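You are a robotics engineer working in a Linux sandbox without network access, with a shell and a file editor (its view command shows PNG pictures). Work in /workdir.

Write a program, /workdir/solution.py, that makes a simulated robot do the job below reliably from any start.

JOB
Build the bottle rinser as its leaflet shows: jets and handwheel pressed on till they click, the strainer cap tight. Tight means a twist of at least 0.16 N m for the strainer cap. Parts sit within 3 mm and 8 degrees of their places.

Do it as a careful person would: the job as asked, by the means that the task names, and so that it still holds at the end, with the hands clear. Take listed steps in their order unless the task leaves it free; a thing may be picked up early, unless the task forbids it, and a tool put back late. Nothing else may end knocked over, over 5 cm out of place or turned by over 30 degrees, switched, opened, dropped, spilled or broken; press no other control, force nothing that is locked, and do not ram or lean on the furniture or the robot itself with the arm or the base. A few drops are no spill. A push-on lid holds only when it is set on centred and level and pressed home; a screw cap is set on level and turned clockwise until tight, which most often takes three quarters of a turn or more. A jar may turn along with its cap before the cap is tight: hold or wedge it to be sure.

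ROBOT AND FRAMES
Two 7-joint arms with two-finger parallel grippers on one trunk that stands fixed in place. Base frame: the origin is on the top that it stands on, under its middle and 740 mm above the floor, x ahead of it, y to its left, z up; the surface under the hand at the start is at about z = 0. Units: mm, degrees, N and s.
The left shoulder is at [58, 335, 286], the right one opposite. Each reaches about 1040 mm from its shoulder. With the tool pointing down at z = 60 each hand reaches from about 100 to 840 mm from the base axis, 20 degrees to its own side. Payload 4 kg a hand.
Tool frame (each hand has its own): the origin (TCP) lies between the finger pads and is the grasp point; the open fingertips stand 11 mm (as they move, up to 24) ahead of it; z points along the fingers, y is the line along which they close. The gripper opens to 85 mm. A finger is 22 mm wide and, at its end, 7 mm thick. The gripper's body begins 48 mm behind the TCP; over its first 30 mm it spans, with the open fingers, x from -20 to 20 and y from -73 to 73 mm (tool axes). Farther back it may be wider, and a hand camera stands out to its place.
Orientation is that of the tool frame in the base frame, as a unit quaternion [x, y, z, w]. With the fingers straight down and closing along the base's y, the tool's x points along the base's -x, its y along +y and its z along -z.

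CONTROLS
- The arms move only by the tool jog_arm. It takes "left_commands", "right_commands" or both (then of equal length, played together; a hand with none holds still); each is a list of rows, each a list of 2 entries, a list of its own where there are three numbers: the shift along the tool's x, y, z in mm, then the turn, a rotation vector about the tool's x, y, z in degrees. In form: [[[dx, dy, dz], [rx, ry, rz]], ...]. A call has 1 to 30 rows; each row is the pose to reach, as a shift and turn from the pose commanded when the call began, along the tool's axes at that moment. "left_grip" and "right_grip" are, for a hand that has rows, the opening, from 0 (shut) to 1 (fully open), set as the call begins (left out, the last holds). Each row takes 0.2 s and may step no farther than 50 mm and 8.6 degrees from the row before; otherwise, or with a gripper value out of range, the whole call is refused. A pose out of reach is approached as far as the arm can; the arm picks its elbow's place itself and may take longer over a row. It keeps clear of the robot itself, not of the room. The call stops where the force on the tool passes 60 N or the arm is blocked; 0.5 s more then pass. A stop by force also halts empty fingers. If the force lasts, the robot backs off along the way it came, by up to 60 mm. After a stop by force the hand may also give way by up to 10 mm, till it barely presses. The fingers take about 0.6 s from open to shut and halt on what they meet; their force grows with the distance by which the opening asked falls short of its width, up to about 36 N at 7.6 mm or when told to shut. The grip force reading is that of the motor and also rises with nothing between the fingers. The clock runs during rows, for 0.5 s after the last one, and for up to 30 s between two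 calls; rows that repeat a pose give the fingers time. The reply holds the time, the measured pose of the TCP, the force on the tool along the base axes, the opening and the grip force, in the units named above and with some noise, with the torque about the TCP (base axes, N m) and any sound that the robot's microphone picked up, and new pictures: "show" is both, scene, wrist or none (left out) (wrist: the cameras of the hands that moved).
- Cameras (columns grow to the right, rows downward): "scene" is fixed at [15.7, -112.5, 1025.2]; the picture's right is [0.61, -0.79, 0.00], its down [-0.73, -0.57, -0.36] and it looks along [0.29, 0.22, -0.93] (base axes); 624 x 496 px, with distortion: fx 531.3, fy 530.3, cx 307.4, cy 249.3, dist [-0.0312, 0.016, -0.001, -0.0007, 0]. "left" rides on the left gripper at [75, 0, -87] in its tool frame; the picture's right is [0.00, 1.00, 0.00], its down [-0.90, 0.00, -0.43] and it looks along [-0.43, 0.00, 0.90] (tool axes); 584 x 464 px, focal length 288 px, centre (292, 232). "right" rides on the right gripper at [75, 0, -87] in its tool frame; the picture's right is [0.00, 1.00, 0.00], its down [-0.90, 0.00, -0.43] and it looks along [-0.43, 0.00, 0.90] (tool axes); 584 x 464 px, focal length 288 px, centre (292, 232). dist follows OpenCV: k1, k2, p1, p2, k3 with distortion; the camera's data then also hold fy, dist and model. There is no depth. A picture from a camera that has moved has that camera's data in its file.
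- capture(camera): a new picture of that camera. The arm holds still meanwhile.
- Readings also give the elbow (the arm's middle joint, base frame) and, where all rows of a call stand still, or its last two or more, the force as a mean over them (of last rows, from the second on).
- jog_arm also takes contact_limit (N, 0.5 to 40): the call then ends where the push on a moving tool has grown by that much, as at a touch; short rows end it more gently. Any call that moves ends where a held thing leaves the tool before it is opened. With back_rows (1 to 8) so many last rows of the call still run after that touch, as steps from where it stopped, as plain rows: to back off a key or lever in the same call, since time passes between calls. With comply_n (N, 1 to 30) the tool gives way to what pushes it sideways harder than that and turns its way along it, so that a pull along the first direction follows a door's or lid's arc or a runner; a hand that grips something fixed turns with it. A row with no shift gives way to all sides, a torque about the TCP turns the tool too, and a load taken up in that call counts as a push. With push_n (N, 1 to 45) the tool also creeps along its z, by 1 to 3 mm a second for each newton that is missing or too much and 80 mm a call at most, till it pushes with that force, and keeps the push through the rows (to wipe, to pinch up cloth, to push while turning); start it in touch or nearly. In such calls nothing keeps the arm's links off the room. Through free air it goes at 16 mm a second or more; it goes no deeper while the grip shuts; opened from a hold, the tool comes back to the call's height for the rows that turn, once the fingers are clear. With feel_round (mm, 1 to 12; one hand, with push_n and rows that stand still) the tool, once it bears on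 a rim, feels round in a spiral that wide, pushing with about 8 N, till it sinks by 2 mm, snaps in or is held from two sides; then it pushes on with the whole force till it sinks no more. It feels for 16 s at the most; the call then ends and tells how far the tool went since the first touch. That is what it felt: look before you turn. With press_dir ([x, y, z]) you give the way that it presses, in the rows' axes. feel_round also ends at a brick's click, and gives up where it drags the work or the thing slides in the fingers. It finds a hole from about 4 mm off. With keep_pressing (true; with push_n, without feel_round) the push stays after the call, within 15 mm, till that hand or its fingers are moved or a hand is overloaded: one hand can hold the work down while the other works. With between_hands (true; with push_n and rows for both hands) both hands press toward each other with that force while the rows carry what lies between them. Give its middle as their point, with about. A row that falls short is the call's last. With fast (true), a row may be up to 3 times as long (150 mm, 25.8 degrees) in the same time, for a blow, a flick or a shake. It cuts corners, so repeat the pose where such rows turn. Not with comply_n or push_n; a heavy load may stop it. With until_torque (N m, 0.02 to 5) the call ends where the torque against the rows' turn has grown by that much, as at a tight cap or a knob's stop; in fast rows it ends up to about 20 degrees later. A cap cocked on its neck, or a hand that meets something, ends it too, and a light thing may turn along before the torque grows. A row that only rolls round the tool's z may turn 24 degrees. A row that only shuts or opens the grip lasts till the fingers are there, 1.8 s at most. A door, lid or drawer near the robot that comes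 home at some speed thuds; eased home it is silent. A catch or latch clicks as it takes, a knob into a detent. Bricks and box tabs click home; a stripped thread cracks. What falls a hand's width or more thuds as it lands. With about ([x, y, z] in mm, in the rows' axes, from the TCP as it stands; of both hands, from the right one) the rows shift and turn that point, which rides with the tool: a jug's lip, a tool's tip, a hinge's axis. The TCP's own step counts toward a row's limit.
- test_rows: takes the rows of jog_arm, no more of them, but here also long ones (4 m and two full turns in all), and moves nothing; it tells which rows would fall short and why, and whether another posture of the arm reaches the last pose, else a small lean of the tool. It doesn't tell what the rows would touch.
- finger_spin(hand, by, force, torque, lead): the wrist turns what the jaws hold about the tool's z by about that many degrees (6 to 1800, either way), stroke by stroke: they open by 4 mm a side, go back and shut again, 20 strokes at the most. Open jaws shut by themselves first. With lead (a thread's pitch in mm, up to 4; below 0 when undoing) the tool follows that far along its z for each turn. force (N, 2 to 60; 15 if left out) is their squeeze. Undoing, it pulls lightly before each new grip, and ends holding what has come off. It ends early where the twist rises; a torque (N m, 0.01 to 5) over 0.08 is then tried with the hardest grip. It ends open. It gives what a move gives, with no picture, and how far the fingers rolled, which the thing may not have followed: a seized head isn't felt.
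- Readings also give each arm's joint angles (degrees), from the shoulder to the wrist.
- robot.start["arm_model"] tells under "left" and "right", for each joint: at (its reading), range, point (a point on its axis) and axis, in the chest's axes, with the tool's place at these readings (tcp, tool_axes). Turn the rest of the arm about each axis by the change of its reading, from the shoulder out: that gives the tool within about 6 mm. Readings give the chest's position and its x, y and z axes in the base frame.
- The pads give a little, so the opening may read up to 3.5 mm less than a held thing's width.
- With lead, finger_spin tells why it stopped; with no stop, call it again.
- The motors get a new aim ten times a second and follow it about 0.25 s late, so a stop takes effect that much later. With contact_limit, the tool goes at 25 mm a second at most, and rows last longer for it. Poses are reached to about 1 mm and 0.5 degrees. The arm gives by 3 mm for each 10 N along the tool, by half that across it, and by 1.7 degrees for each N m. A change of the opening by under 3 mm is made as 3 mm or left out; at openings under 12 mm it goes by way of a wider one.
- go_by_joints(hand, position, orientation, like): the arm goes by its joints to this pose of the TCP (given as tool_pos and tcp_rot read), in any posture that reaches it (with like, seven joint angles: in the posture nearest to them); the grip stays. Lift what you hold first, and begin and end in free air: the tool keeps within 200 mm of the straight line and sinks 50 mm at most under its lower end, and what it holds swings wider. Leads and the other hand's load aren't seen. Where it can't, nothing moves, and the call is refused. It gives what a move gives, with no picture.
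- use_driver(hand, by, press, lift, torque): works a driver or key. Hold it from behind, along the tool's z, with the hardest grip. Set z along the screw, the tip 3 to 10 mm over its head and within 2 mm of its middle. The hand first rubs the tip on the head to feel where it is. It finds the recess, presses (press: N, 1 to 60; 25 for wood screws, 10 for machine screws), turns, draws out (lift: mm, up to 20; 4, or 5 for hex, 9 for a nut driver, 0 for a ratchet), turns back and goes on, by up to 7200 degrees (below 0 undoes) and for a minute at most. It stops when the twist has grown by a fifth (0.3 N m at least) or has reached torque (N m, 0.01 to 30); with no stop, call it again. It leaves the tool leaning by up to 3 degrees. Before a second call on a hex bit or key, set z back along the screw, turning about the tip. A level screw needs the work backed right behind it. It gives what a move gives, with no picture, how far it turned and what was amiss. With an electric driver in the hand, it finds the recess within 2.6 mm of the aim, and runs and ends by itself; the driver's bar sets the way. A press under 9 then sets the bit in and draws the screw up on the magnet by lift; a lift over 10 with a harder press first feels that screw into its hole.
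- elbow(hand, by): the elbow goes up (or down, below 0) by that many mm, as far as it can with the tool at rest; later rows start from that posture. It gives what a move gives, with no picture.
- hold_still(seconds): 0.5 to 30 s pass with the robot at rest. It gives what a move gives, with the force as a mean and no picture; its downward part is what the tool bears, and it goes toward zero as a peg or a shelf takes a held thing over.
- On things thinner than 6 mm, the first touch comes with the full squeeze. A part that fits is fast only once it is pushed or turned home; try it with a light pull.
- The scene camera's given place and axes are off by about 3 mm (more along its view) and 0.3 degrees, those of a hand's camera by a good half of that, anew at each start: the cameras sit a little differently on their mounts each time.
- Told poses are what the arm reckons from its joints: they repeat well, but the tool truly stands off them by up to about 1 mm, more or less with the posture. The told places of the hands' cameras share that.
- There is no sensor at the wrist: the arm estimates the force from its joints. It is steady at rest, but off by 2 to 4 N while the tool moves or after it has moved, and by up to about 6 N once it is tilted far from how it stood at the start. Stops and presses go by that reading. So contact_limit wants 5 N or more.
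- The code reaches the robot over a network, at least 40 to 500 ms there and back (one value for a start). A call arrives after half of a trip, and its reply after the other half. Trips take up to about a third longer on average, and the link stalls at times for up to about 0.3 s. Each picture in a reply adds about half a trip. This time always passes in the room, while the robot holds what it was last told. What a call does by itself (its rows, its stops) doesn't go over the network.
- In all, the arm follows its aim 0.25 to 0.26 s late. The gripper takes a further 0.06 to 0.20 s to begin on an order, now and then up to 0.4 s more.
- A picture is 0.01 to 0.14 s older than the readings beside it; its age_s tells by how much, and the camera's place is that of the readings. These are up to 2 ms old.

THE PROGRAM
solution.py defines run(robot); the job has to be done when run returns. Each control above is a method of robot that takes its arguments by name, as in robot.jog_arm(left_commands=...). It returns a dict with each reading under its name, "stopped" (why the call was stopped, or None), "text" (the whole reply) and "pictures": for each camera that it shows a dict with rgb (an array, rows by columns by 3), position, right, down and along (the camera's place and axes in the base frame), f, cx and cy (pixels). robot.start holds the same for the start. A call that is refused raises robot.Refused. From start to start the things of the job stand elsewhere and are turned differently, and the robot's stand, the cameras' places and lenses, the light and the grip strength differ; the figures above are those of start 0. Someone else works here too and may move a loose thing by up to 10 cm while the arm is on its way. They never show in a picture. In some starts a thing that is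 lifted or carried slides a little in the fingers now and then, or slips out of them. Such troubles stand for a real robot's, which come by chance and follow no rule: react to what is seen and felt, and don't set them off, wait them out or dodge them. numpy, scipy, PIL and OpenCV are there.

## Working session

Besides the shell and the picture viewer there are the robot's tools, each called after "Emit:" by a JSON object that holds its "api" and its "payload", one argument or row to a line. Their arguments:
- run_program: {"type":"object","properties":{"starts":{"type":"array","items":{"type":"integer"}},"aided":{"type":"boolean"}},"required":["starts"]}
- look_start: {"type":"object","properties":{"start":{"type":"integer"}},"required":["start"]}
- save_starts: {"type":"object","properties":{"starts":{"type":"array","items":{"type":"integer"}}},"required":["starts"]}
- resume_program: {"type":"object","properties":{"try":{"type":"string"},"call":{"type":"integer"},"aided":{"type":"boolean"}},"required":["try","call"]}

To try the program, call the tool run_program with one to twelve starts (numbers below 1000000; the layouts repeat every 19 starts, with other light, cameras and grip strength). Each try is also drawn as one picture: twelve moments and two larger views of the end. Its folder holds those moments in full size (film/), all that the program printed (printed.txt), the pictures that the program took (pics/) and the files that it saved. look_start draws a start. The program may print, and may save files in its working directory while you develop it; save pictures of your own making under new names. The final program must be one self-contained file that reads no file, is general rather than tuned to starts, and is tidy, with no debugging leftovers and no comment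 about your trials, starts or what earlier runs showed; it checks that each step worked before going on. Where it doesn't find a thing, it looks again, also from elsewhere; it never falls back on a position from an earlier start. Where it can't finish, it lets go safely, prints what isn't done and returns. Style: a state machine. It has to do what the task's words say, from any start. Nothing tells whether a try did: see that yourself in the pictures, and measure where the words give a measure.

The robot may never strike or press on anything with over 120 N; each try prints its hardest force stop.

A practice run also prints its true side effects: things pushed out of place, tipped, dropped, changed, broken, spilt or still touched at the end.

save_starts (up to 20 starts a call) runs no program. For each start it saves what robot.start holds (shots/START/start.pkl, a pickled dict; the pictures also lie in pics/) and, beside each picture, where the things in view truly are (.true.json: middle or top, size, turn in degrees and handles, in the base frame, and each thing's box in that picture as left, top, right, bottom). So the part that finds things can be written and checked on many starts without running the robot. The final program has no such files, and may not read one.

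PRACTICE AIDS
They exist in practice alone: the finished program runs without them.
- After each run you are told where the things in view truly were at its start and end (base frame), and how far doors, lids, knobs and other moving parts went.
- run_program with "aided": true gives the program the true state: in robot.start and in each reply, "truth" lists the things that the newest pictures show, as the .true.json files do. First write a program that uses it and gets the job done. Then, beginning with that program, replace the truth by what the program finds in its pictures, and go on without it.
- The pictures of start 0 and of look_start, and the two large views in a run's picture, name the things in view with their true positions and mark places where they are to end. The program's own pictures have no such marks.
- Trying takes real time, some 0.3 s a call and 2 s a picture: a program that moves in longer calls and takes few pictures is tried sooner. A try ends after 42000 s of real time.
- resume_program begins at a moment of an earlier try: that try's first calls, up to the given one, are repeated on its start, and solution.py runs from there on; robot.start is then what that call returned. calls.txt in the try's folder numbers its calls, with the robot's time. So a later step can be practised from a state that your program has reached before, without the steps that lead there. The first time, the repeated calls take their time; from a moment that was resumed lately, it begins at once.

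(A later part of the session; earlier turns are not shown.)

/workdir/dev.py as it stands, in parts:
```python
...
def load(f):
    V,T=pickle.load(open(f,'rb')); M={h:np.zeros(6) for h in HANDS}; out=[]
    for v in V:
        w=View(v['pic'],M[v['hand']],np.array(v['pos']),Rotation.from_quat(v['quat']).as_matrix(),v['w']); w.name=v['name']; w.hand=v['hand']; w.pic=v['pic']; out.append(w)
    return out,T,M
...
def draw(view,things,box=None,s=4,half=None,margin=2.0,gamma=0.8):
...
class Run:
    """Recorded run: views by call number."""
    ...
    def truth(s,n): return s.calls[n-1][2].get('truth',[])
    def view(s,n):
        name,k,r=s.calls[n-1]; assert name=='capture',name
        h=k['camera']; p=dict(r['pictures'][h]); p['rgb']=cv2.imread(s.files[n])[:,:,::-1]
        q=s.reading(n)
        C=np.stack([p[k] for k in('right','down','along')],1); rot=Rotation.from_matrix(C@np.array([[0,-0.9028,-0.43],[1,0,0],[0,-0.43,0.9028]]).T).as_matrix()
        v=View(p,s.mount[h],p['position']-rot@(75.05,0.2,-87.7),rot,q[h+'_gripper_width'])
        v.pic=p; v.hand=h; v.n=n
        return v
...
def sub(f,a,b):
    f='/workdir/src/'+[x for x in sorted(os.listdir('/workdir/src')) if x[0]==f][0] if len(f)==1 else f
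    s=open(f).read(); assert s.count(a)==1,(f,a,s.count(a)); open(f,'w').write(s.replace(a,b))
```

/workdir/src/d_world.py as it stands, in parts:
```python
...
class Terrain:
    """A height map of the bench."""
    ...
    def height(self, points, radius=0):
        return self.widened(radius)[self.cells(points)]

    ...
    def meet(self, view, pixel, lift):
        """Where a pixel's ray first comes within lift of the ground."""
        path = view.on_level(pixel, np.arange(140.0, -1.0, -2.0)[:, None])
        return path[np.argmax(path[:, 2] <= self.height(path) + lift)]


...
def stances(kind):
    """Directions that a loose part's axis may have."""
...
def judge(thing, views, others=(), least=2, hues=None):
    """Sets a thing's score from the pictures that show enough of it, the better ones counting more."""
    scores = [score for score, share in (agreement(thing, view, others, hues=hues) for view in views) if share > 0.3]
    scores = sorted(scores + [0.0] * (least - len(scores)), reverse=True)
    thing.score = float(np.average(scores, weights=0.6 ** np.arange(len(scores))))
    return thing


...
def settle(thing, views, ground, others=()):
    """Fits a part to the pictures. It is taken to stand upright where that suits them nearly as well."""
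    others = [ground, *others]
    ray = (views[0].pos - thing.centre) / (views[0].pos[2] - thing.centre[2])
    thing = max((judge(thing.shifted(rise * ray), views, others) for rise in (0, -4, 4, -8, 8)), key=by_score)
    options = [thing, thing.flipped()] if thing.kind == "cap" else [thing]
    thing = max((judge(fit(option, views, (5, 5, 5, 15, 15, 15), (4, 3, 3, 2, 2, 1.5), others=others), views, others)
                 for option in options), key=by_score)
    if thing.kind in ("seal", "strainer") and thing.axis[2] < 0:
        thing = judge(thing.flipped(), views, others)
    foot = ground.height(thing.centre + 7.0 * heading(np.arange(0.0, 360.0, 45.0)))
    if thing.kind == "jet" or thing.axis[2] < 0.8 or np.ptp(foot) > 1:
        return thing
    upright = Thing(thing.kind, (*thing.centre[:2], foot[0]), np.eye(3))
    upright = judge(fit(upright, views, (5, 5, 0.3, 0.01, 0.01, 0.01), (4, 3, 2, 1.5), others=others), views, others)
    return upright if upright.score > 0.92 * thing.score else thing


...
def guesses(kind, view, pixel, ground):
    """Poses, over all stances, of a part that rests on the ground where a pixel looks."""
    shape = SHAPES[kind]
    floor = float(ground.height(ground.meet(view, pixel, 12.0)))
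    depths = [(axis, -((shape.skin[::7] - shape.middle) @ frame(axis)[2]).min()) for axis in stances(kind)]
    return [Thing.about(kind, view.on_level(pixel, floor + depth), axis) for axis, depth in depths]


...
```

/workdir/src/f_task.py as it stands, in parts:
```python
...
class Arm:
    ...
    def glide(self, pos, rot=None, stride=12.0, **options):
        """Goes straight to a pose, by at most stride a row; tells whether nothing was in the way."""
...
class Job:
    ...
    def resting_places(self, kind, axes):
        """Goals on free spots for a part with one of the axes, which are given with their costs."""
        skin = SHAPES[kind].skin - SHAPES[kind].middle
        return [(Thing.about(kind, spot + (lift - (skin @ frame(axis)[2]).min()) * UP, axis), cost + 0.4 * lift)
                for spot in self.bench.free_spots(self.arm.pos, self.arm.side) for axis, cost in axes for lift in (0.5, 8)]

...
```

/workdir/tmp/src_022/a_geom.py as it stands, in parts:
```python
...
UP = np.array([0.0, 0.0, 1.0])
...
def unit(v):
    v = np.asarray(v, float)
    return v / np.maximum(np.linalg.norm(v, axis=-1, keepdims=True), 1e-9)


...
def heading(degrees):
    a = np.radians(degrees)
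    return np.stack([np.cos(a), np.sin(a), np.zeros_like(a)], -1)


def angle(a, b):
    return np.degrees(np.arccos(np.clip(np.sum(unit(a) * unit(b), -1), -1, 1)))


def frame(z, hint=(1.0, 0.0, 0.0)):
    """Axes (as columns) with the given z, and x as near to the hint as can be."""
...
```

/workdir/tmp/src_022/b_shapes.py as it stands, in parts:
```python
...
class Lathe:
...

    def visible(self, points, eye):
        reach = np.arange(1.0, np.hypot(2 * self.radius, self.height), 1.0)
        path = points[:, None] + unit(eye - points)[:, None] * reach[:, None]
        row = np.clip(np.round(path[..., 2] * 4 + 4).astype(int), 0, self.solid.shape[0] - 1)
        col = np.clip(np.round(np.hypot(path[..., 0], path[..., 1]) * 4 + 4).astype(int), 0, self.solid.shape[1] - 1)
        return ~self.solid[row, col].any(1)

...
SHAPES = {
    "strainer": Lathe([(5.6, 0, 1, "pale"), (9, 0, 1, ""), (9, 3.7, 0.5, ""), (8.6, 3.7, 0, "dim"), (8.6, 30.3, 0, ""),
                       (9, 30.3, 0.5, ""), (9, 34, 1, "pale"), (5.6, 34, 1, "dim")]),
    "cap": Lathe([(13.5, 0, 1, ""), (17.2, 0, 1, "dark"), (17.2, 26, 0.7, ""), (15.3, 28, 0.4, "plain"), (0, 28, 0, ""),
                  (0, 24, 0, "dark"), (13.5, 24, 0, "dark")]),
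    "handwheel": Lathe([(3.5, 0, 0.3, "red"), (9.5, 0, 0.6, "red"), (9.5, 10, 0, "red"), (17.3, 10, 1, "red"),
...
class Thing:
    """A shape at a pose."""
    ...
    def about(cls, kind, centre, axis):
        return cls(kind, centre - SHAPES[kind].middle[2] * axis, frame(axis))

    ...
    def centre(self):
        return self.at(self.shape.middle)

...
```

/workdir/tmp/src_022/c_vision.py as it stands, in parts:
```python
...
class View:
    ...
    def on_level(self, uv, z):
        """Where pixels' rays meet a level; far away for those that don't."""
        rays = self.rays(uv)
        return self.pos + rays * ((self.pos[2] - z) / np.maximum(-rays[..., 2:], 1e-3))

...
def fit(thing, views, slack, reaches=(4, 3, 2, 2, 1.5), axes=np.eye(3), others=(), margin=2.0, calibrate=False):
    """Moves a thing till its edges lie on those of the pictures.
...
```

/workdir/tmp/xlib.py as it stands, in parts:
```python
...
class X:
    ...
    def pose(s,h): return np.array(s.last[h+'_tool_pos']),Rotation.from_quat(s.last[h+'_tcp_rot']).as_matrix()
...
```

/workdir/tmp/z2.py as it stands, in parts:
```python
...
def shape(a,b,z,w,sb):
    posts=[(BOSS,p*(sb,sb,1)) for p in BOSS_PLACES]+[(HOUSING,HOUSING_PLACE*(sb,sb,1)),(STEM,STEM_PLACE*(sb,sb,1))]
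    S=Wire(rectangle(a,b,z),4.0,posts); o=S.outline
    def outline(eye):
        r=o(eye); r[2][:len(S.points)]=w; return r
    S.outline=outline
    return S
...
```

```bash
cd /workdir && W=210 ./lg 027_start1918 147 160; W=210 ./lg 027_start1918 201 212; W=210 ./lg 027_start1918 242 252; sed -n 125,175p src/c_vision.py
```

```text
147 update {} 3.1s
147 PICK right strainer [ 44.9 -87.7]
147 part [ 420.8 -131.9 23. ] 0.61 err [0.8 2.1 3. ] tilt 82/90 setbacks 1 | grasp None 1.0s
147 NUDGE right strainer [ 44.9 -87.7]
148 jog r {grip0.0} [379.8, -88.8, 112.8] F [-0.4, 0.0, -1.4] w 0.0 
151 jog r {cl8} [426.2, -114.3, 65.0] F [-1.6, 0.0, 1.0] w 0.0 
152 jog r {cl6} [426.5, -114.6, 53.3] F [-2.2, 0.3, 1.8] w 0.0 
153 jog r {cl9} [404.2, -130.4, 51.7] F [-0.6, 0.1, -1.4] w 0.0 
154 jog r [404.1, -131.5, 80.7] F [-0.9, -0.3, -1.6] w 0.0 
154 CHOOSE right strainer [ 44.9 -87.7]
155 INSPECT left strainer [ 44.9 -87.7]
159 update {} 3.0s
159 CHOOSE left strainer [ 44.9 -87.7]
160 INSPECT right strainer [ 44.9 -87.7]
201 update {} 3.2s
201 PICK right strainer [ 44.9 -87.7]
201 part [ 419.8 -133.1 22.5] 0.59 err [-0.2 1.9 2.5] tilt 82/90 setbacks 1 | grasp None 1.0s
201 NUDGE right strainer [ 44.9 -87.7]
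202 jog r {grip0.0} [379.0, -90.7, 111.7] F [-1.0, -0.4, -1.3] w 0.0 
205 jog r {cl8} [423.9, -114.8, 64.4] F [-0.7, 0.6, 0.1] w 0.0 
206 jog r {cl6} [424.1, -115.8, 53.2] F [-2.0, -0.6, 0.2] w 0.0 
207 jog r {cl9} [402.2, -131.1, 54.3] F [-1.2, 2.7, 3.6] w 0.0 
208 jog r [401.6, -132.6, 80.2] F [-1.0, -0.3, -2.8] w 0.0 
208 CHOOSE right strainer [ 44.9 -87.7]
209 INSPECT left strainer [ 44.9 -87.7]
242 update {} 2.5s
242 PICK right strainer [ 44.9 -87.7]
242 part [ 287.5 -190.6 22.4] 0.60 err [0.5 1.4 2.4] tilt 89/90 setbacks 0 | grasp ('3.2', 'seat', 35.6, 'lean 28', '[-24.2 0. 34.9]') 3.5s
243 jog r {grip0.42} [301.2, -233.2, 116.7] F [-0.8, 0.2, -2.0] w 36.0 
246 jog r {cl10} [310.0, -191.2, 48.7] F [-2.8, 0.3, 0.3] w 36.0 
247 jog r {cl8} [310.3, -190.7, 41.0] F [-1.8, 0.1, -0.1] w 36.0 
248 jog r {grip0.16} [310.2, -190.7, 41.0] F [-1.6, 0.2, 0.0] w 16.8 
249 jog r {cl20} [310.4, -190.7, 53.0] F [-1.0, -1.0, -1.9] w 16.8 
250 jog r [310.5, -190.6, 76.8] F [-1.1, -0.1, -0.7] w 14.4 ['row 4: LEFT
251 jog r [310.6, -190.5, 84.6] F [-2.5, -0.2, -1.3] w 14.0 
252 held [-23.8 0. 35.3] pitch 59.8 d [0. 0. 0.] 0.0 score 0.09 err [-0.7 -0.4 45.7] tilt 89/90 0.3s
252 !! TROUBLE the strainer isn't in the fingers
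252 RECOVER right strainer [ 44.9 -87.7]
        before, here, after = before[rows, best], here[rows, best], after[rows, best]
        offset = steps[2:-2][best] + 0.25 * (before - after) / np.minimum(before - 2 * here + after, -1e-6)
        found = merit[rows, best] > 0
        return offset * found, found * here ** 2 / (here ** 2 + 0.03 ** 2)


def fit(thing, views, slack, reaches=(4, 3, 2, 2, 1.5), axes=np.eye(3), others=(), margin=2.0, calibrate=False):
    """Moves a thing till its edges lie on those of the pictures.

    slack is how far it may be expected to shift along and turn about the given axes (mm, degrees).
    With calibrate, the mount of the pictures' camera is corrected as well.
    """
    thing = thing.shifted(0.0)
    scale = np.array([1, 1, 1] + [np.pi / 180] * 3)
    prior = 1.0 / np.concatenate([np.array(slack) * scale, np.array([2, 2, 3, 0.25, 0.25, 0.25]) * scale]) ** 2
    count = 12 if calibrate else 6
    moved = np.zeros(12)
    for reach in reaches:
        rows, misses, trust = [], [], []
        for view in views:
            points, uv, normals, weights, _ = view.trace(thing, others, margin)
            if len(points) < 8:
                continue
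            offset, clear = view.edges(thing.kind, uv, normals, reach)
            local = (points - view.pos) @ view.rot
            lean = -np.sum(normals * local[:, :2], 1, keepdims=True) / local[:, 2:]
            pull = np.hstack([normals, lean]) * view.f / local[:, 2:]
            world = pull @ view.rot.T
            rows.append(np.hstack([world @ axes, np.cross(points - thing.centre, world) @ axes,
                                   -pull, -np.cross(local, pull)])[:, :count])
            misses.append(offset)
            trust.append(weights * clear)
        if not rows:
            break
        rows, misses, trust = map(np.concatenate, (rows, misses, trust))
        if calibrate:
            moved[6:] = views[0].mount
        step = np.zeros(count)
        for spread in (reach, reach / 2, reach / 3):
            weighted = rows.T * trust / (1 + ((misses - rows @ step) / spread) ** 2) ** 2
            step = np.linalg.solve(weighted @ rows + np.diag(prior[:count]),
                                   weighted @ misses - (prior * moved)[:count])
        moved[:count] += step
        spin = Rotation.from_rotvec(axes @ step[3:6]).as_matrix()
        centre = thing.centre
        thing.pos, thing.rot = centre + axes @ step[:3] + spin @ (thing.pos - centre), spin @ thing.rot
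        if calibrate:
            views[0].mount += step[6:]
            for view in views:
                view.refresh()
    return thing
```

```bash
cd /workdir && python3 - <<'E'
from dev import *
R=Run('027_start1918')
for n in (56,58,242):
    print([t for t in R.truth(n) if t['name']=='mesh strainer'])
import glob,json
for s in (7,1,18,0):
    for t in json.load(open(glob.glob(f'shots/{s}/pics/*scene*.true.json')[0])):
        if isinstance(t,dict) and t['name'] in('mesh strainer','strainer cap'): print(s,t)
ims=[]
for n in (56,58,240,242):
    v=R.view(n); t=[t for t in R.truth(n) if t['name']=='mesh strainer'][0]
    ims.append(draw(v,[Thing.about('strainer',np.array(t['centre']),UP)][:0] or [Thing.about('strainer',np.array(t['centre'])+0,UP)],half=70,s=3,margin=500))
cv2.imwrite('tmp/o.png',np.hstack(ims))
E
```

```text
[{'name': 'mesh strainer', 'centre': [420.0, -134.0, 20.0], 'size': [18.0, 18.0, 34.0], 'yaw': 0.0, 'tilt': 90, 'foot_top_z': [9.0, 32.0]}]
[{'name': 'mesh strainer', 'centre': [420.0, -134.0, 20.0], 'size': [18.0, 18.0, 34.0], 'yaw': 0.0, 'tilt': 90, 'foot_top_z': [9.0, 32.0]}]
[{'name': 'mesh strainer', 'centre': [287.0, -192.0, 20.0], 'size': [18.0, 18.0, 34.0], 'yaw': 90.0, 'tilt': 90, 'foot_top_z': [9.0, 32.0]}]
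```

View /workdir/tmp/o.png

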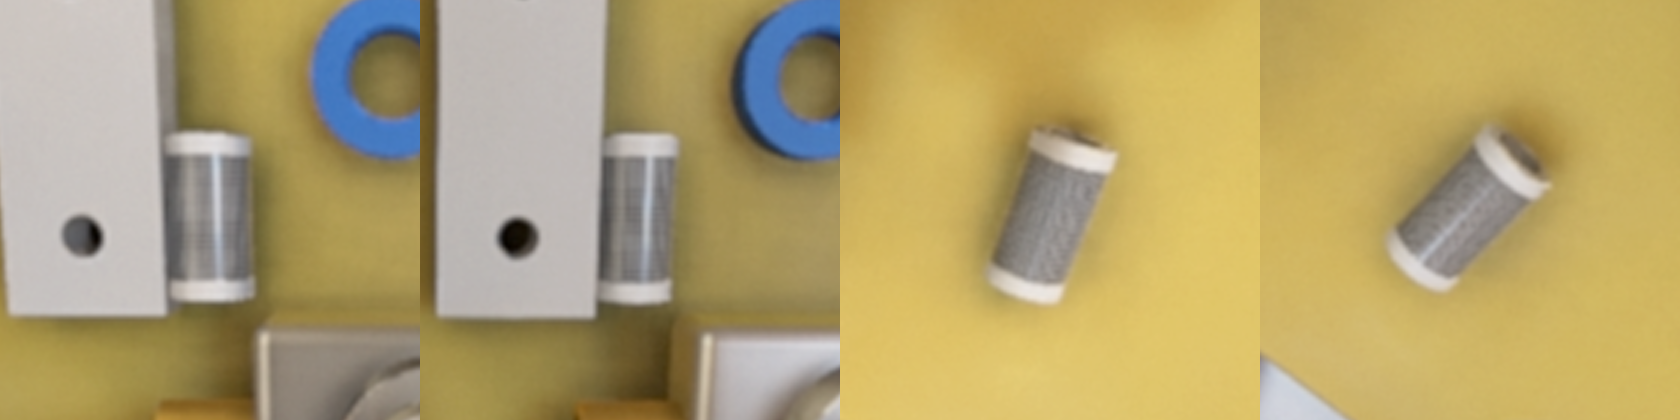

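```bash
cd /workdir && python3 - <<'E'
from dev import sub
sub('d','''    """Fits a part to the pictures. It is taken to stand upright where that suits them nearly as well."""''',
'''    """Fits a part to the pictures. It is taken to stand or lie level where that suits them nearly as well."""''')
sub('d','''    foot = ground.height(thing.centre + 7.0 * heading(np.arange(0.0, 360.0, 45.0)))
    if thing.kind == "jet" or thing.axis[2] < 0.8 or np.ptp(foot) > 1:
        return thing
    upright = Thing(thing.kind, (*thing.centre[:2], foot[0]), np.eye(3))
    upright = judge(fit(upright, views, (5, 5, 0.3, 0.01, 0.01, 0.01), (4, 3, 2, 1.5), others=others), views, others)
    return upright if upright.score > 0.92 * thing.score else thing
''','''    lying = abs(thing.axis[2]) < 0.25
    foot = ground.height(thing.centre + (3.0 if lying else 7.0) * heading(np.arange(0.0, 360.0, 45.0)))
    if thing.kind == "jet" or not (lying or abs(thing.axis[2]) > 0.8) or np.ptp(foot) > 1:
        return thing
    axis = unit(thing.axis * ((1, 1, 0) if lying else (0, 0, 1)))
    level = Thing.about(thing.kind, np.append(thing.centre[:2], foot[0] + thing.shape.depth(axis)), axis)
    level = judge(fit(level, views, (5, 5, 0.3, 0.01, 0.01, 10), (4, 3, 2, 1.5), others=others), views, others)
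    return level if level.score > (0.8 if lying else 0.92) * thing.score else thing
''')
sub('b','''    def visible(self, points, eye):''','''    def depth(self, axis):
        """How far the body reaches below its middle, when its axis points a given way."""
        return float(np.max(self.rz[:, 0] * np.hypot(*axis[:2]) - (self.rz[:, 1] - self.middle[2]) * axis[2]))

    def visible(self, points, eye):''')
sub('d','''    shape = SHAPES[kind]
    floor = float(ground.height(ground.meet(view, pixel, 12.0)))
    depths = [(axis, -((shape.skin[::7] - shape.middle) @ frame(axis)[2]).min()) for axis in stances(kind)]
    return [Thing.about(kind, view.on_level(pixel, floor + depth), axis) for axis, depth in depths]
''','''    floor = float(ground.height(ground.meet(view, pixel, 12.0)))
    return [Thing.about(kind, view.on_level(pixel, floor + SHAPES[kind].depth(axis)), axis) for axis in stances(kind)]
''')
sub('f','''        skin = SHAPES[kind].skin - SHAPES[kind].middle
        return [(Thing.about(kind, spot + (lift - (skin @ frame(axis)[2]).min()) * UP, axis), cost + 0.4 * lift)
''','''        return [(Thing.about(kind, spot + (lift + SHAPES[kind].depth(axis)) * UP, axis), cost + 0.4 * lift)
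''')
E
cat > tmp/ly.py <<'E'
from dev import *
R=Run('027_start1918')
caps=[i+1 for i,c in enumerate(R.calls) if c[0]=='capture']
g=Terrain(12.0)
for n in (58,85,110,133,147,164,218,242,265):
    ns=[c for c in caps if c<=n][-2:]
    V=[R.view(k) for k in ns]
    t=[t for t in R.truth(ns[-1]) if t['name']=='mesh strainer'][0]
    best=None
    for yaw in range(0,180,15):
        th=Thing.about('strainer',np.array(t['centre'])+(0,0,3),heading(float(yaw)))
        a=judge(fit(th,V,(5,5,5,15,15,15),(4,3,3,2,2,1.5),others=[g]),V,[g])
        if best is None or a.score>best.score: best=a
    s=settle(best,V,g)
    print(n,'free',best.centre-t['centre'],round(best.score,2),'settled',s.centre-t['centre'],round(s.score,2),round(angle(s.axis,UP)))
E
python3 - < tmp/ly.py; grep -n "def frame" -A12 src/a_geom.py
```

```text
58 free [-0.62  0.23  6.05] 0.56 settled [-0.11  0.98  1.08] 0.49 90
85 free [-0.35  0.3   4.18] 0.62 settled [-0.19  0.27  3.95] 0.63 86
110 free [-0.18  1.22  3.59] 0.63 settled [-0.43  1.16  3.55] 0.66 86
133 free [0.15 0.54 1.61] 0.62 settled [0.11 1.19 0.98] 0.51 90
147 free [-0.03  0.56  3.4 ] 0.6 settled [0.14 1.22 0.96] 0.48 90
164 free [-0.76  0.48  3.35] 0.55 settled [-0.71  0.96  1.1 ] 0.52 90
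218 free [ 0.19 -0.11  3.66] 0.62 settled [0.81 0.48 1.02] 0.56 90
242 free [-0.95  1.26  0.46] 0.59 settled [0.11 1.29 1.1 ] 0.6 90
265 free [0.19 0.41 2.54] 0.6 settled [-0.21  0.26  1.11] 0.61 90
39:def frame(z, hint=(1.0, 0.0, 0.0)):
40-    """Axes (as columns) with the given z, and x as near to the hint as can be."""
41-    x = np.asarray(hint, float) - np.dot(hint, z) * z
42-    if np.linalg.norm(x) < 1e-6:
43-        x = np.cross(z, (0.3, 0.9, 0.1))
44-    x = unit(x)
45-    return np.stack([x, np.cross(z, x), z], 1)
46-
47-
48-def align(a, b):
49-    """The least rotation that takes direction a to direction b."""
50-    axis = np.cross(a, b)
51-    return turn(unit(axis) if np.linalg.norm(axis) > 1e-9 else frame(a)[:, 0], angle(a, b))
```

```bash
cd /workdir && python3 - <<'E'
from dev import sub
sub('d','''    return level if level.score > (0.8 if lying else 0.92) * thing.score else thing
''','''    suits = level.score > (0.7 if lying else 0.92) * thing.score
    level.score = max(level.score, thing.score)
    return level if suits else thing
''')
sub('d','''        self.loose, self.fitted, self.refuted = [], {}, []
''','''        self.loose, self.fitted = [], {}
        # Parts as they were thought to lie, before a closer look refuted them or a hand took them.
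        self.refuted, self.taken = [], []
''')
sub('d','''                part = old
        self.loose.append(part)
''','''                part = old
        for old in self.refuted + self.taken:
            if old.kind == part.kind and np.linalg.norm(old.centre - part.centre) < 22:
                part.setbacks = max(part.setbacks, old.setbacks)
        self.loose.append(part)
''')
sub('f','''        self.bench.loose.remove(part)
        self.snags = 0
''','''        self.bench.loose.remove(part)
        self.bench.taken.append(part)
        self.snags = 0
''')
sub('f','''arm.glide(pose.pos - 5.0 * UP, stride=2.0, contact_limit=6)
        arm.glide(arm.pos + 28.0 * way''','''arm.glide(pose.pos - 9.0 * UP, stride=2.0, contact_limit=6)
        arm.glide(arm.pos + 28.0 * way''')
sub('f','''except (Trouble, self.robot.Refused) as trouble:''','''except (Trouble, self.robot.Refused, ValueError) as trouble:''')
E
python3 - < tmp/ly.py
sed -i "s/^ONLY=.*/ONLY=()/; s/^PRE=.*/PRE=()/; s/^DROP=.*/DROP=0.2/" devwrap.py && ./mk
```

```text
58 free [-0.62  0.23  6.05] 0.56 settled [-0.11  0.98  1.08] 0.61 90
85 free [-0.35  0.3   4.18] 0.62 settled [-0.1   0.87  1.13] 0.63 90
110 free [-0.18  1.22  3.59] 0.63 settled [-0.58  0.57  1.12] 0.66 90
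133 free [0.15 0.54 1.61] 0.62 settled [0.11 1.19 0.98] 0.61 90
147 free [-0.03  0.56  3.4 ] 0.6 settled [0.14 1.22 0.96] 0.58 90
164 free [-0.76  0.48  3.35] 0.55 settled [-0.71  0.96  1.1 ] 0.56 90
218 free [ 0.19 -0.11  3.66] 0.62 settled [0.81 0.48 1.02] 0.58 90
242 free [-0.95  1.26  0.46] 0.59 settled [0.11 1.29 1.1 ] 0.6 90
265 free [0.19 0.41 2.54] 0.6 settled [-0.21  0.26  1.11] 0.61 90
2253 solution.py
```

Emit:
{"api": "run_program", "payload": {
  "starts": [1900,1918,1903,1907,1916],
  "aided": true
}}

```text
start 1900: the program ran to its end; ended at 1232 s after 632 calls; force stops 0; side effects: none; picture: runs/028_start1900/film.png
truly, at the start (base frame, mm): cup seal middle [249.0, 340.0, 17.0], turned 168.0 degrees; neck cone middle [199.0, 167.0, 20.0], turned -79.0 degrees; cup seal middle [332.0, 367.0, 5.0], turned -138.0 degrees; neck cone middle [345.0, 173.0, 26.0], turned -90.0 degrees; cup seal middle [142.0, 293.0, 5.0], turned 113.0 degrees; neck cone middle [439.0, 308.0, 26.0], turned 118.0 degrees; cup seal middle [357.0, -162.0, 17.0], turned -90.0 degrees; neck cone middle [439.0, 185.0, 26.0], turned -19.0 degrees; mesh strainer middle [299.0, -308.0, 29.0], turned 37.0 degrees; spray jet middle [514.0, 30.0, 10.0], turned -159.0 degrees; spray jet middle [445.0, -182.0, 57.0], turned -90.0 degrees; spray jet middle [395.0, -311.0, 22.0], turned -128.0 degrees; spray jet middle [342.0, -307.0, 22.0], turned 46.0 degrees; strainer cap middle [398.0, -231.0, 26.0], turned -105.0 degrees; valve handwheel middle [236.0, -160.0, 23.0], turned -74.0 degrees; rinser leaflet middle [631.0, 13.0, 133.0], turned -90.0 degrees
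truly, at the end (base frame, mm): cup seal middle [368.0, -13.0, 43.0], turned -132.0 degrees; neck cone middle [198.0, 167.0, 20.0], turned -78.0 degrees; cup seal middle [283.0, -16.0, 43.0], turned 154.0 degrees; neck cone middle [345.0, 173.0, 26.0], turned -90.0 degrees; cup seal middle [280.0, 71.0, 43.0], turned 156.0 degrees; neck cone middle [439.0, 308.0, 26.0], turned 118.0 degrees; cup seal middle [365.0, 73.0, 51.0], turned 61.0 degrees; neck cone middle [439.0, 185.0, 26.0], turned -19.0 degrees; spray jet middle [514.0, 30.0, 10.0], turned -159.0 degrees; spray jet middle [445.0, -182.0, 57.0], turned -90.0 degrees; spray jet middle [383.0, -303.0, 22.0], turned 149.0 degrees; spray jet middle [335.0, -300.0, 22.0], turned 129.0 degrees; strainer cap middle [372.0, -85.0, 64.0], turned -142.0 degrees; valve handwheel middle [285.0, -87.0, 59.0], turned 31.0 degrees; blue work t-shirt middle [355.0, 568.0, 44.0], its own corners (two of the hem, then the upper outer ends) [[449.0, 577.0, 5.0], [344.0, 548.0, 2.0], [435.0, 697.0, 12.0], [424.0, 508.0, 1.0]], the middle of its top edge [244.0, 600.0, 5.0], 12% lying open
carry: fuzz drop of seal
recover: the seal isn't in the fingers
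pick: the seal didn't come along
pick: the seal didn't come along
pick: the seal didn't come along
pick: the seal didn't come along
pick: the seal didn't come along
pick: the seal didn't come along
pick: the seal didn't come along
pick: the seal didn't come along
pick: the seal didn't come along
pick: the seal didn't come along
not fitted: seal, cone, cone, cone, cone, jet, jet, jet, jet
calls 632 t 1232.2 real 1863 cpu 190 {'survey': 1, 'choose': 29, 'inspect': 23, 'pick': 21, 'carry': 8, 'insert': 7, 'engage': 3, 'leave': 7, 'examine': 23, 'secure': 12, 'recover': 12, 'search': 1, 'nudge': 3, 'finish': 1}

start 1918: the program ran to its end; ended at 2044 s after 896 calls; force stops 0; side effects: none; picture: runs/028_start1918/film.png
truly, at the start (base frame, mm): cup seal middle [258.0, 355.0, 14.0], turned -64.0 degrees; neck cone middle [245.0, 202.0, 26.0], turned 144.0 degrees; neck cone middle [330.0, 158.0, 26.0], turned -78.0 degrees; cup seal middle [390.0, 328.0, 17.0], turned -150.0 degrees; neck cone middle [475.0, 321.0, 26.0], turned -68.0 degrees; cup seal middle [381.0, -163.0, 17.0], turned -157.0 degrees; neck cone middle [446.0, 195.0, 26.0], turned -86.0 degrees; spray jet middle [503.0, 94.0, 10.0], turned -5.0 degrees; spray jet middle [501.0, -159.0, 10.0], turned -7.0 degrees; spray jet middle [324.0, -306.0, 22.0], turned -102.0 degrees; spray jet middle [384.0, -267.0, 22.0], turned 143.0 degrees; strainer cap middle [432.0, -377.0, 18.0], turned 8.0 degrees; rinser leaflet middle [616.0, -28.0, 133.0], turned -91.0 degrees; rinser base middle [338.0, 0.0, 36.0], turned -90.0 degrees; yellow parts board middle [347.0, 0.0, 14.0], turned -90.0 degrees; blue work t-shirt middle [355.0, 567.0, 44.0], its own corners (two of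 the hem, then the upper outer ends) [[450.0, 577.0, 5.0], [345.0, 548.0, 2.0], [435.0, 697.0, 12.0], [425.0, 508.0, 1.0]], the middle of its top edge [244.0, 600.0, 5.0], 12% lying open
truly, at the end (base frame, mm): cup seal middle [284.0, -16.0, 43.0], turned -145.0 degrees; neck cone middle [284.0, -16.0, 61.0], turned -136.0 degrees; cup seal middle [371.0, 70.0, 43.0], turned 111.0 degrees; neck cone middle [371.0, 70.0, 61.0], turned 10.0 degrees; cup seal middle [371.0, -17.0, 43.0], turned 90.0 degrees; neck cone middle [370.0, -16.0, 61.0], turned -163.0 degrees; cup seal middle [284.0, 70.0, 43.0], turned 176.0 degrees; neck cone middle [285.0, 70.0, 61.0], turned -56.0 degrees; spray jet middle [283.0, -15.0, 81.0], turned -74.0 degrees; spray jet middle [370.0, -16.0, 80.0], turned 28.0 degrees; spray jet middle [284.0, 70.0, 80.0], turned -150.0 degrees; spray jet middle [370.0, 70.0, 81.0], turned -126.0 degrees; strainer cap middle [372.0, -88.0, 64.0], turned 26.0 degrees; valve handwheel middle [285.0, -88.0, 59.0], turned 165.0 degrees; blue work t-shirt middle [355.0, 567.0, 44.0], its own corners (two of the hem, then the upper outer ends) [[450.0, 577.0, 5.0], [345.0, 548.0, 2.0], [435.0, 697.0, 12.0], [425.0, 508.0, 1.0]], the middle of its top edge [244.0, 600.0, 5.0], 12% lying open
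carry: fuzz drop of seal
recover: the seal isn't in the fingers
carry: fuzz drop of seal
recover: the seal isn't in the fingers
carry: fuzz drop of cone
recover: the cone isn't in the fingers
carry: fuzz drop of cone
recover: the cone isn't in the fingers
offer: fuzz drop of jet
recover: the jet isn't in the fingers
carry: fuzz drop of jet
recover: the jet isn't in the fingers
carry: fuzz drop of jet
recover: the jet isn't in the fingers
carry: fuzz drop of jet
recover: the jet isn't in the fingers
the rinser is built
calls 896 t 2043.4 real 3081 cpu 150 {'survey': 1, 'choose': 34, 'inspect': 25, 'pick': 24, 'carry': 29, 'insert': 15, 'engage': 7, 'leave': 15, 'examine': 21, 'secure': 6, 'recover': 16, 'search': 8, 'offer': 7, 'take': 6, 'set_down': 1, 'finish': 1}

start 1903: the program ran to its end; ended at 1613 s after 821 calls; force stops 0; side effects: none; picture: runs/028_start1903/film.png
truly, at the start (base frame, mm): cup seal middle [372.0, 355.0, 14.0], turned 80.0 degrees; neck cone middle [201.0, 313.0, 20.0], turned -98.0 degrees; cup seal middle [211.0, 227.0, 13.0], turned 18.0 degrees; neck cone middle [345.0, 173.0, 26.0], turned -90.0 degrees; cup seal middle [298.0, 287.0, 17.0], turned 165.0 degrees; neck cone middle [489.0, 266.0, 21.0], turned -35.0 degrees; cup seal middle [390.0, -183.0, 17.0], turned 79.0 degrees; neck cone middle [430.0, 173.0, 26.0], turned -90.0 degrees; mesh strainer middle [174.0, 113.0, 17.0], turned -77.0 degrees; spray jet middle [484.0, -86.0, 17.0], turned 148.0 degrees; spray jet middle [445.0, -182.0, 57.0], turned -90.0 degrees; spray jet middle [323.0, -291.0, 22.0], turned 175.0 degrees; spray jet middle [380.0, -391.0, 10.0], turned -110.0 degrees; strainer cap middle [382.0, -282.0, 26.0], turned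 26.0 degrees; valve handwheel middle [315.0, -345.0, 23.0], turned 140.0 degrees; rinser leaflet middle [622.0, -2.0, 133.0], turned -90.0 degrees
truly, at the end (base frame, mm): cup seal middle [284.0, -16.0, 43.0], turned -168.0 degrees; neck cone middle [369.0, 70.0, 61.0], turned -29.0 degrees; cup seal middle [284.0, 70.0, 43.0], turned 96.0 degrees; neck cone middle [284.0, -16.0, 61.0], turned -44.0 degrees; neck cone middle [284.0, 70.0, 61.0], turned -17.0 degrees; cup seal middle [370.0, 70.0, 43.0], turned 166.0 degrees; neck cone middle [371.0, -16.0, 61.0], turned -121.0 degrees; spray jet middle [370.0, -16.0, 81.0], turned 166.0 degrees; spray jet middle [370.0, 70.0, 81.0], turned 10.0 degrees; spray jet middle [284.0, 70.0, 81.0], turned 119.0 degrees; spray jet middle [283.0, -15.0, 81.0], turned -61.0 degrees; strainer cap middle [372.0, -88.0, 64.0], turned 103.0 degrees; valve handwheel middle [285.0, -88.0, 59.0], turned -119.0 degrees; blue work t-shirt middle [355.0, 568.0, 44.0], its own corners (two of the hem, then the upper outer ends) [[449.0, 577.0, 5.0], [344.0, 548.0, 2.0], [435.0, 697.0, 12.0], [424.0, 508.0, 1.0]], the middle of its top edge [244.0, 600.0, 5.0], 12% lying open
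carry: fuzz drop of strainer
recover: the strainer isn't in the fingers
carry: fuzz drop of cap
recover: the cap isn't in the fingers
carry: fuzz drop of seal
recover: the seal isn't in the fingers
search: no free way to the pose
offer: fuzz drop of jet
recover: the jet isn't in the fingers
offer: fuzz drop of jet
recover: the jet isn't in the fingers
the rinser is built
calls 821 t 1613.2 real 2725 cpu 174 {'survey': 3, 'choose': 32, 'inspect': 22, 'pick': 20, 'carry': 23, 'recover': 11, 'search': 7, 'insert': 15, 'engage': 7, 'leave': 15, 'examine': 20, 'secure': 5, 'offer': 5, 'take': 3, 'finish': 1}

start 1907: the program ran to its end; ended at 2027 s after 902 calls; force stops 0; side effects: none; picture: runs/028_start1907/film.png
truly, at the start (base frame, mm): cup seal middle [235.0, 237.0, 17.0], turned -1.0 degrees; neck cone middle [247.0, 368.0, 26.0], turned 29.0 degrees; cup seal middle [112.0, 185.0, 5.0], turned -120.0 degrees; neck cone middle [295.0, 223.0, 26.0], turned -90.0 degrees; cup seal middle [162.0, 335.0, 14.0], turned -112.0 degrees; neck cone middle [408.0, 349.0, 26.0], turned 20.0 degrees; cup seal middle [290.0, -132.0, 17.0], turned 140.0 degrees; neck cone middle [380.0, 223.0, 26.0], turned -90.0 degrees; mesh strainer middle [148.0, -127.0, 8.0], turned -84.0 degrees; spray jet middle [452.0, -36.0, 10.0], turned -2.0 degrees; spray jet middle [459.0, 94.0, 10.0], turned -24.0 degrees; spray jet middle [277.0, -254.0, 22.0], turned -36.0 degrees; spray jet middle [330.0, -269.0, 22.0], turned -94.0 degrees; strainer cap middle [302.0, -190.0, 26.0], turned -90.0 degrees; valve handwheel middle [184.0, -174.0, 23.0], turned -80.0 degrees; rinser leaflet middle [566.0, -27.0, 133.0], turned -90.0 degrees
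truly, at the end (base frame, mm): neck cone middle [320.0, 120.0, 61.0], turned -10.0 degrees; neck cone middle [234.0, 120.0, 61.0], turned -80.0 degrees; neck cone middle [320.0, 34.0, 61.0], turned -148.0 degrees; neck cone middle [234.0, 34.0, 61.0], turned -100.0 degrees; spray jet middle [320.0, 34.0, 81.0], turned 40.0 degrees; spray jet middle [268.0, 79.0, 48.0], turned 120.0 degrees; spray jet middle [234.0, 119.0, 81.0], turned 52.0 degrees; spray jet middle [320.0, 120.0, 81.0], turned -11.0 degrees; strainer cap middle [322.0, -38.0, 64.0], turned -87.0 degrees; valve handwheel middle [235.0, -38.0, 59.0], turned 8.0 degrees; blue work t-shirt middle [305.0, 618.0, 44.0], its own corners (two of the hem, then the upper outer ends) [[399.0, 627.0, 5.0], [294.0, 598.0, 2.0], [385.0, 747.0, 12.0], [374.0, 558.0, 1.0]], the middle of its top edge [194.0, 650.0, 5.0], 12% lying open
set_down: fuzz drop of strainer
recover: the strainer isn't in the fingers
carry: fuzz drop of strainer
recover: the strainer isn't in the fingers
set_down: fuzz drop of strainer
recover: the strainer isn't in the fingers
carry: fuzz drop of seal
recover: the seal isn't in the fingers
offer: fuzz drop of jet
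recover: the jet isn't in the fingers
carry: fuzz drop of jet
recover: the jet isn't in the fingers
carry: fuzz drop of jet
recover: the jet isn't in the fingers
nudge: no way to get at the jet
nudge: no way to get at the jet
nudge: no way to get at the jet
nudge: no way to get at the jet
nudge: no way to get at the jet
nudge: no way to get at the jet
nudge: no way to get at the jet
nudge: no way to get at the jet
nudge: no way to get at the jet
nudge: no way to get at the jet
nudge: no way to get at the jet
nudge: no way to get at the jet
nudge: no way to get at the jet
nudge: no way to get at the jet
nudge: no way to get at the jet
nudge: no way to get at the jet
nudge: no way to get at the jet
not fitted: jet
calls 902 t 2026.6 real 2932 cpu 208 {'survey': 1, 'choose': 47, 'inspect': 39, 'pick': 39, 'set_down': 2, 'recover': 31, 'search': 7, 'carry': 24, 'insert': 14, 'engage': 6, 'leave': 14, 'examine': 19, 'secure': 5, 'offer': 6, 'take': 5, 'nudge': 17, 'finish': 1}

start 1916: the program ran to its end; ended at 1640 s after 802 calls; force stops 0; side effects: none; picture: runs/028_start1916/film.png
truly, at the start (base frame, mm): cup seal middle [199.0, 258.0, 5.0], turned 115.0 degrees; neck cone middle [285.0, 422.0, 26.0], turned -159.0 degrees; cup seal middle [393.0, 355.0, 17.0], turned -58.0 degrees; neck cone middle [336.0, 263.0, 26.0], turned 118.0 degrees; cup seal middle [258.0, 287.0, 17.0], turned -59.0 degrees; neck cone middle [450.0, 471.0, 22.0], turned 55.0 degrees; cup seal middle [480.0, 169.0, 15.0], turned -113.0 degrees; neck cone middle [470.0, 306.0, 26.0], turned -107.0 degrees; mesh strainer middle [262.0, -198.0, 29.0], turned 38.0 degrees; spray jet middle [502.0, -31.0, 10.0], turned -5.0 degrees; spray jet middle [320.0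, -91.0, 22.0], turned -149.0 degrees; spray jet middle [384.0, -308.0, 10.0], turned -32.0 degrees; spray jet middle [329.0, -206.0, 22.0], turned -103.0 degrees; strainer cap middle [421.0, -221.0, 26.0], turned 13.0 degrees; valve handwheel middle [188.0, -75.0, 11.0], turned -10.0 degrees; rinser leaflet middle [616.0, 125.0, 133.0], turned -90.0 degrees
truly, at the end (base frame, mm): cup seal middle [284.0, 170.0, 43.0], turned 105.0 degrees; neck cone middle [370.0, 170.0, 61.0], turned 160.0 degrees; neck cone middle [284.0, 84.0, 61.0], turned 52.0 degrees; cup seal middle [370.0, 170.0, 43.0], turned 170.0 degrees; neck cone middle [284.0, 170.0, 61.0], turned -174.0 degrees; neck cone middle [370.0, 84.0, 61.0], turned 133.0 degrees; spray jet middle [370.0, 84.0, 80.0], turned 6.0 degrees; spray jet middle [370.0, 170.0, 81.0], turned 164.0 degrees; spray jet middle [284.0, 84.0, 81.0], turned 59.0 degrees; spray jet middle [284.0, 170.0, 81.0], turned -115.0 degrees; strainer cap middle [372.0, 12.0, 64.0], turned -52.0 degrees; valve handwheel middle [285.0, 12.0, 59.0], turned -47.0 degrees; blue work t-shirt middle [355.0, 668.0, 44.0], its own corners (two of the hem, then the upper outer ends) [[449.0, 677.0, 5.0], [344.0, 648.0, 2.0], [435.0, 797.0, 12.0], [424.0, 608.0, 1.0]], the middle of its top edge [244.0, 700.0, 5.0], 12% lying open; rinser base middle [338.0, 100.0, 36.0], turned -90.0 degrees; yellow parts board middle [347.0, 100.0, 14.0], turned -90.0 degrees
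carry: fuzz drop of strainer
recover: the strainer isn't in the fingers
carry: fuzz drop of seal
recover: the seal isn't in the fingers
carry: fuzz drop of jet
recover: the jet isn't in the fingers
carry: fuzz drop of jet
recover: the jet isn't in the fingers
offer: fuzz drop of jet
recover: the jet isn't in the fingers
the rinser is built
calls 802 t 1640.0 real 2887 cpu 145 {'survey': 1, 'choose': 27, 'inspect': 21, 'pick': 21, 'carry': 26, 'recover': 10, 'search': 5, 'insert': 15, 'engage': 7, 'leave': 15, 'examine': 20, 'secure': 5, 'offer': 7, 'take': 6, 'set_down': 1, 'finish': 1}
```

```bash
cd /workdir; grep -n "PICK\|FUZZ" runs/028_start1900/log.txt | head -14 | cut -c1-120; B=1 W=200 ./lg 028_start1900 150 420 | grep -v "update\|SEARCH" | head -120
```

```text
40:  56  187.6 PICK right strainer [ 44.9 -87.7]
74:  82  225.0 PICK right cap [ 44.9 -87.7]
123: 121  369.4 PICK right handwheel [-42.9 -87.7]
177: 165  432.6 PICK right seal [43.  70.8]
189: 175  452.9 !! FUZZ DROP seal [ 361.7 -103.6  204.9]
212: 193  471.9 PICK right seal [43.  70.8]
305: 271  572.9 PICK left seal [ 43.  -15.2]
345: 303  622.8 PICK right seal [43.  70.8]
364: 318  651.7 PICK left seal [ 43.  -15.2]
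383: 333  679.4 PICK left seal [ 43.  -15.2]
438: 377  749.5 PICK right seal [43.  70.8]
458: 393  789.2 PICK left seal [ 43.  -15.2]
477: 408  828.6 PICK left seal [ 43.  -15.2]
526: 448  896.8 PICK left seal [-43.  -15.2]
152 jog r {cl7} [284.1, -87.2, 95.0] F [-1.0, -0.3, 2.1] w 0.0 ['row 4: touch
154 jog r {'push_n': 30} [284.1, -87.2, 93.7] F [-1.8, -1.8, 32.6] w 0.0 ['heard: snap']
157 EXAMINE right handwheel [-42.9 -87.7]
161 seated [ 1.4 -1.1 0.8] tilt 5.3 score 0.78 err [0.4 0.3 0.9] tilt 5/0 0.1s
165 PICK right seal [43. 70.8]
165 part [ 357.2 -161.1 16.6] 0.97 err [ 0.2 0.9 -0.4] tilt 0/0 setbacks 0 | grasp ('2.9', 'seat', 52.0, 'lean 19', '[-9. 0. 26.]') 1.2s
174 held [-8.7 -0. 26.3] pitch 20.1 d [ 0.4 -0. 0.2] 0.0 score 0.94 err [0.4 0.8 0.7] tilt 0/0 0.0s
175 !! FUZZ DROP seal [ 361.7 -103.6 204.9]
176 jog r {grip0.46} [361.4, -102.7, 228.0] F [0.1, 0.7, 1.4] w 38.8 ['heard: thud']
177 !! TROUBLE fuzz drop of seal
180 held [-8.7 -0. 26.3] pitch 20.1 d [0. 0. 0.] 0.0 score 0.00 err [ 34.4 66. 207.6] tilt 1/0 0.1s
180 !! TROUBLE the seal isn't in the fingers
193 PICK right seal [43. 70.8]
193 part [ 327.4 -169.5 16.6] 0.99 err [ 0.4 0.5 -0.4] tilt 0/0 setbacks 0 | grasp ('2.5', 'seat', 52.0, 'lean 20', '[-9. 0. 26.]') 0.5s
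202 held [-8.9 -0. 26.7] pitch 19.6 d [ 0. -0. 0.] 0.0 score 0.93 err [ 0.4 0.5 -0.1] tilt 0/0 0.0s
204 INSERT right seal [43. 70.8]
205 held [-9. 0.1 26.7] pitch 19.6 d [-0.1 0.2 -0. ] 0.0 score 0.90 err [-0.2 0.2 0.1] tilt 0/0 0.0s
207 held [-9.1 0.5 26.7] pitch 19.6 d [-0.1 0.3 -0. ] 0.0 score 0.84 err [-0.2 -0.2 0.1] tilt 0/0 0.0s
209 LEAVE right seal [43. 70.8]
211 EXAMINE right seal [43. 70.8]
215 seated [-1.9 3.1 6.5] tilt 6.7 score 0.92 err [ 0.1 1. -2.4] tilt 7/25 0.1s
215 SECURE right seal [43. 70.8]
220 jog r {cl7} [371.6, 70.7, 78.8] F [0.1, -0.7, 3.7] w 23.2 ['row 7: touch
223 jog r [371.3, 71.9, 84.0] F [0.1, 0.1, 0.0] w 22.8 ['row 3: LEFT
224 EXAMINE right seal [43. 70.8]
228 seated [-0.6 0.6 5.4] tilt 8.7 score 0.87 err [ 1. 0.2 -2.1] tilt 9/33 0.1s
228 SECURE right seal [43. 70.8]
233 jog r {cl7} [370.3, 70.6, 81.1] F [1.9, -0.9, 0.5] w 23.2 ['row 5: touch
236 jog r [368.4, 71.6, 90.9] F [-0.1, 0.3, 0.6] w 22.8 ['row 3: LEFT
237 EXAMINE right seal [43. 70.8]
241 seated [-1.1 0.7 7.7] tilt 18.5 score 0.74 err [ 0.8 -0.5 -0.8] tilt 18/41 0.1s
241 SECURE right seal [43. 70.8]
246 jog r {cl7} [370.0, 70.5, 79.6] F [1.1, -2.4, 0.3] w 23.2 ['row 7: touch
249 EXAMINE right seal [43. 70.8]
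253 seated [-0.7 0.9 6.5] tilt 12.5 score 0.85 err [ 0.5 0.4 -0.7] tilt 12/35 0.1s
253 SECURE right seal [43. 70.8]
258 jog r {cl7} [369.8, 70.6, 80.1] F [0.7, -2.1, 2.4] w 23.2 ['row 6: touch
261 jog r [369.0, 71.9, 87.3] F [-0.7, -0.1, 0.5] w 22.8 ['row 3: LEFT
262 EXAMINE right seal [43. 70.8]
266 seated [-0.6 0.2 5. ] tilt 14.6 score 0.83 err [ 1.3 0.1 -2.5] tilt 15/36 0.1s
271 PICK left seal [ 43. -15.2]
271 part [367.6 70.9 49.9] 0.82 err [ 0.6 -1.1 -1.1] tilt 7/36 setbacks 1 | grasp ('2.1', 'movi', 52.0, 'lean 7', '[ 0. -0. 24.4]') 5.2s
278 jog l {cl9} [365.1, 74.7, 70.6] F [-0.8, 2.1, 1.8] w 34.0 ['row 3: touch
280 !! TROUBLE the seal didn't come along
281 EXAMINE left seal [43. 70.8]
286 seated [-1.5 0.7 6.2] tilt 8.0 score 0.85 err [ 0.5 -1.8 -2.4] tilt 8/36 0.1s
286 SECURE left seal [43. 70.8]
291 jog l {cl7} [369.7, 69.2, 81.2] F [1.0, -1.2, 1.0] w 22.8 ['row 5: touch
294 EXAMINE left seal [43. 70.8]
298 seated [ 0.7 -1.1 9.5] tilt 31.8 score 0.88 err [ 0.1 -1.2 -0.8] tilt 32/32 0.1s
303 PICK right seal [43. 70.8]
303 part [366.2 71.5 51.7] 0.84 err [0.2 0.5 0.7] tilt 30/32 setbacks 2 | grasp ('3.2', 'movi', 52.0, 'lean 30', '[ 0. -0. 24.4]') 3.5s
310 jog r {cl9} [355.6, 69.2, 70.1] F [-0.4, -0.5, 0.6] w 34.0 ['row 4: touch
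312 !! TROUBLE the seal didn't come along
318 PICK left seal [ 43. -15.2]
318 part [366.3 69.8 51.9] 0.87 err [ 0.3 -1.2 -0.1] tilt 30/31 setbacks 3 | grasp ('3.3', 'movi', 52.0, 'lean 30', '[-5.5 -0. 24.4]') 7.8s
325 jog l {cl9} [359.5, 68.5, 71.3] F [1.9, 0.0, 1.7] w 32.8 ['row 3: touch
327 !! TROUBLE the seal didn't come along
333 PICK left seal [ 43. -15.2]
333 part [366.3 69.6 51.7] 0.87 err [ 0.3 -1.4 -0.3] tilt 29/31 setbacks 4 | grasp ('3.8', 'movi', 52.0, 'lean 28', '[-3. 0. 24.4]') 10.5s
333 NUDGE left seal [ 43. -15.2]
337 jog l {cl6} [384.9, 70.8, 87.3] F [0.3, 0.0, -0.4] w 0.0 ['row 8: touch
344 EXAMINE right seal [43. 70.8]
348 seated [-2.7 0.7 5.5] tilt 10.2 score 0.92 err [ 0. 1.1 -2.3] tilt 10/22 0.1s
348 SECURE right seal [43. 70.8]
356 jog r [368.7, 73.1, 88.9] F [-1.2, -0.1, 0.8] w 22.8 ['row 3: LEFT
357 EXAMINE right seal [43. 70.8]
361 seated [-2.4 1. 4.2] tilt 7.1 score 0.86 err [-0.3 1.6 -2.5] tilt 7/31 0.1s
361 SECURE right seal [43. 70.8]
366 jog r {cl7} [370.6, 72.4, 78.1] F [1.4, 2.1, 1.8] w 23.2 ['row 6: touch
368 jog r [370.3, 72.5, 74.5] F [0.6, 0.1, 2.9] w 23.9 ['row 4: LEFT
369 EXAMINE right seal [43. 70.8]
373 seated [-0.1 0.1 7.8] tilt 29.1 score 0.85 err [-0. 1.1 0.1] tilt 29/33 0.1s
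377 PICK right seal [43. 70.8]
377 part [365.6 72. 52. ] 0.86 err [-0.4 1. 1. ] tilt 32/33 setbacks 5 | grasp ('3.1', 'movi', 52.0, 'lean 32', '[ 7.5 0. 24.4]') 2.5s
385 jog r {cl9} [360.3, 74.0, 72.7] F [0.2, 0.7, 2.2] w 33.6 ['row 3: touch
387 !! TROUBLE the seal didn't come along
393 PICK left seal [ 43. -15.2]
393 part [365.9 70.2 51.4] 0.87 err [-0.1 -0.8 0.4] tilt 31/32 setbacks 6 | grasp ('3.5', 'movi', 52.0, 'lean 31', '[-7.5 0. 24.4]') 8.8s
400 jog l {cl9} [360.4, 69.7, 71.3] F [1.4, 1.8, 2.1] w 33.6 ['row 3: touch
402 !! TROUBLE the seal didn't come along
408 PICK left seal [ 43. -15.2]
408 part [248.5 339.5 16.6] 0.95 err [-0.5 -0.5 -0.4] tilt 0/0 setbacks 0 | grasp ('2.1', 'seat', 52.0, 'lean 30', '[-9.8 0. 25.7]') 0.4s
418 held [-9.6 0.2 25.8] pitch 30.0 d [-0. 0.2 -0. ] 0.0 score 0.97 err [-0.7 -1.3 0.2] tilt 0/0 0.0s
420 INSERT left seal [ 43. -15.2]
```

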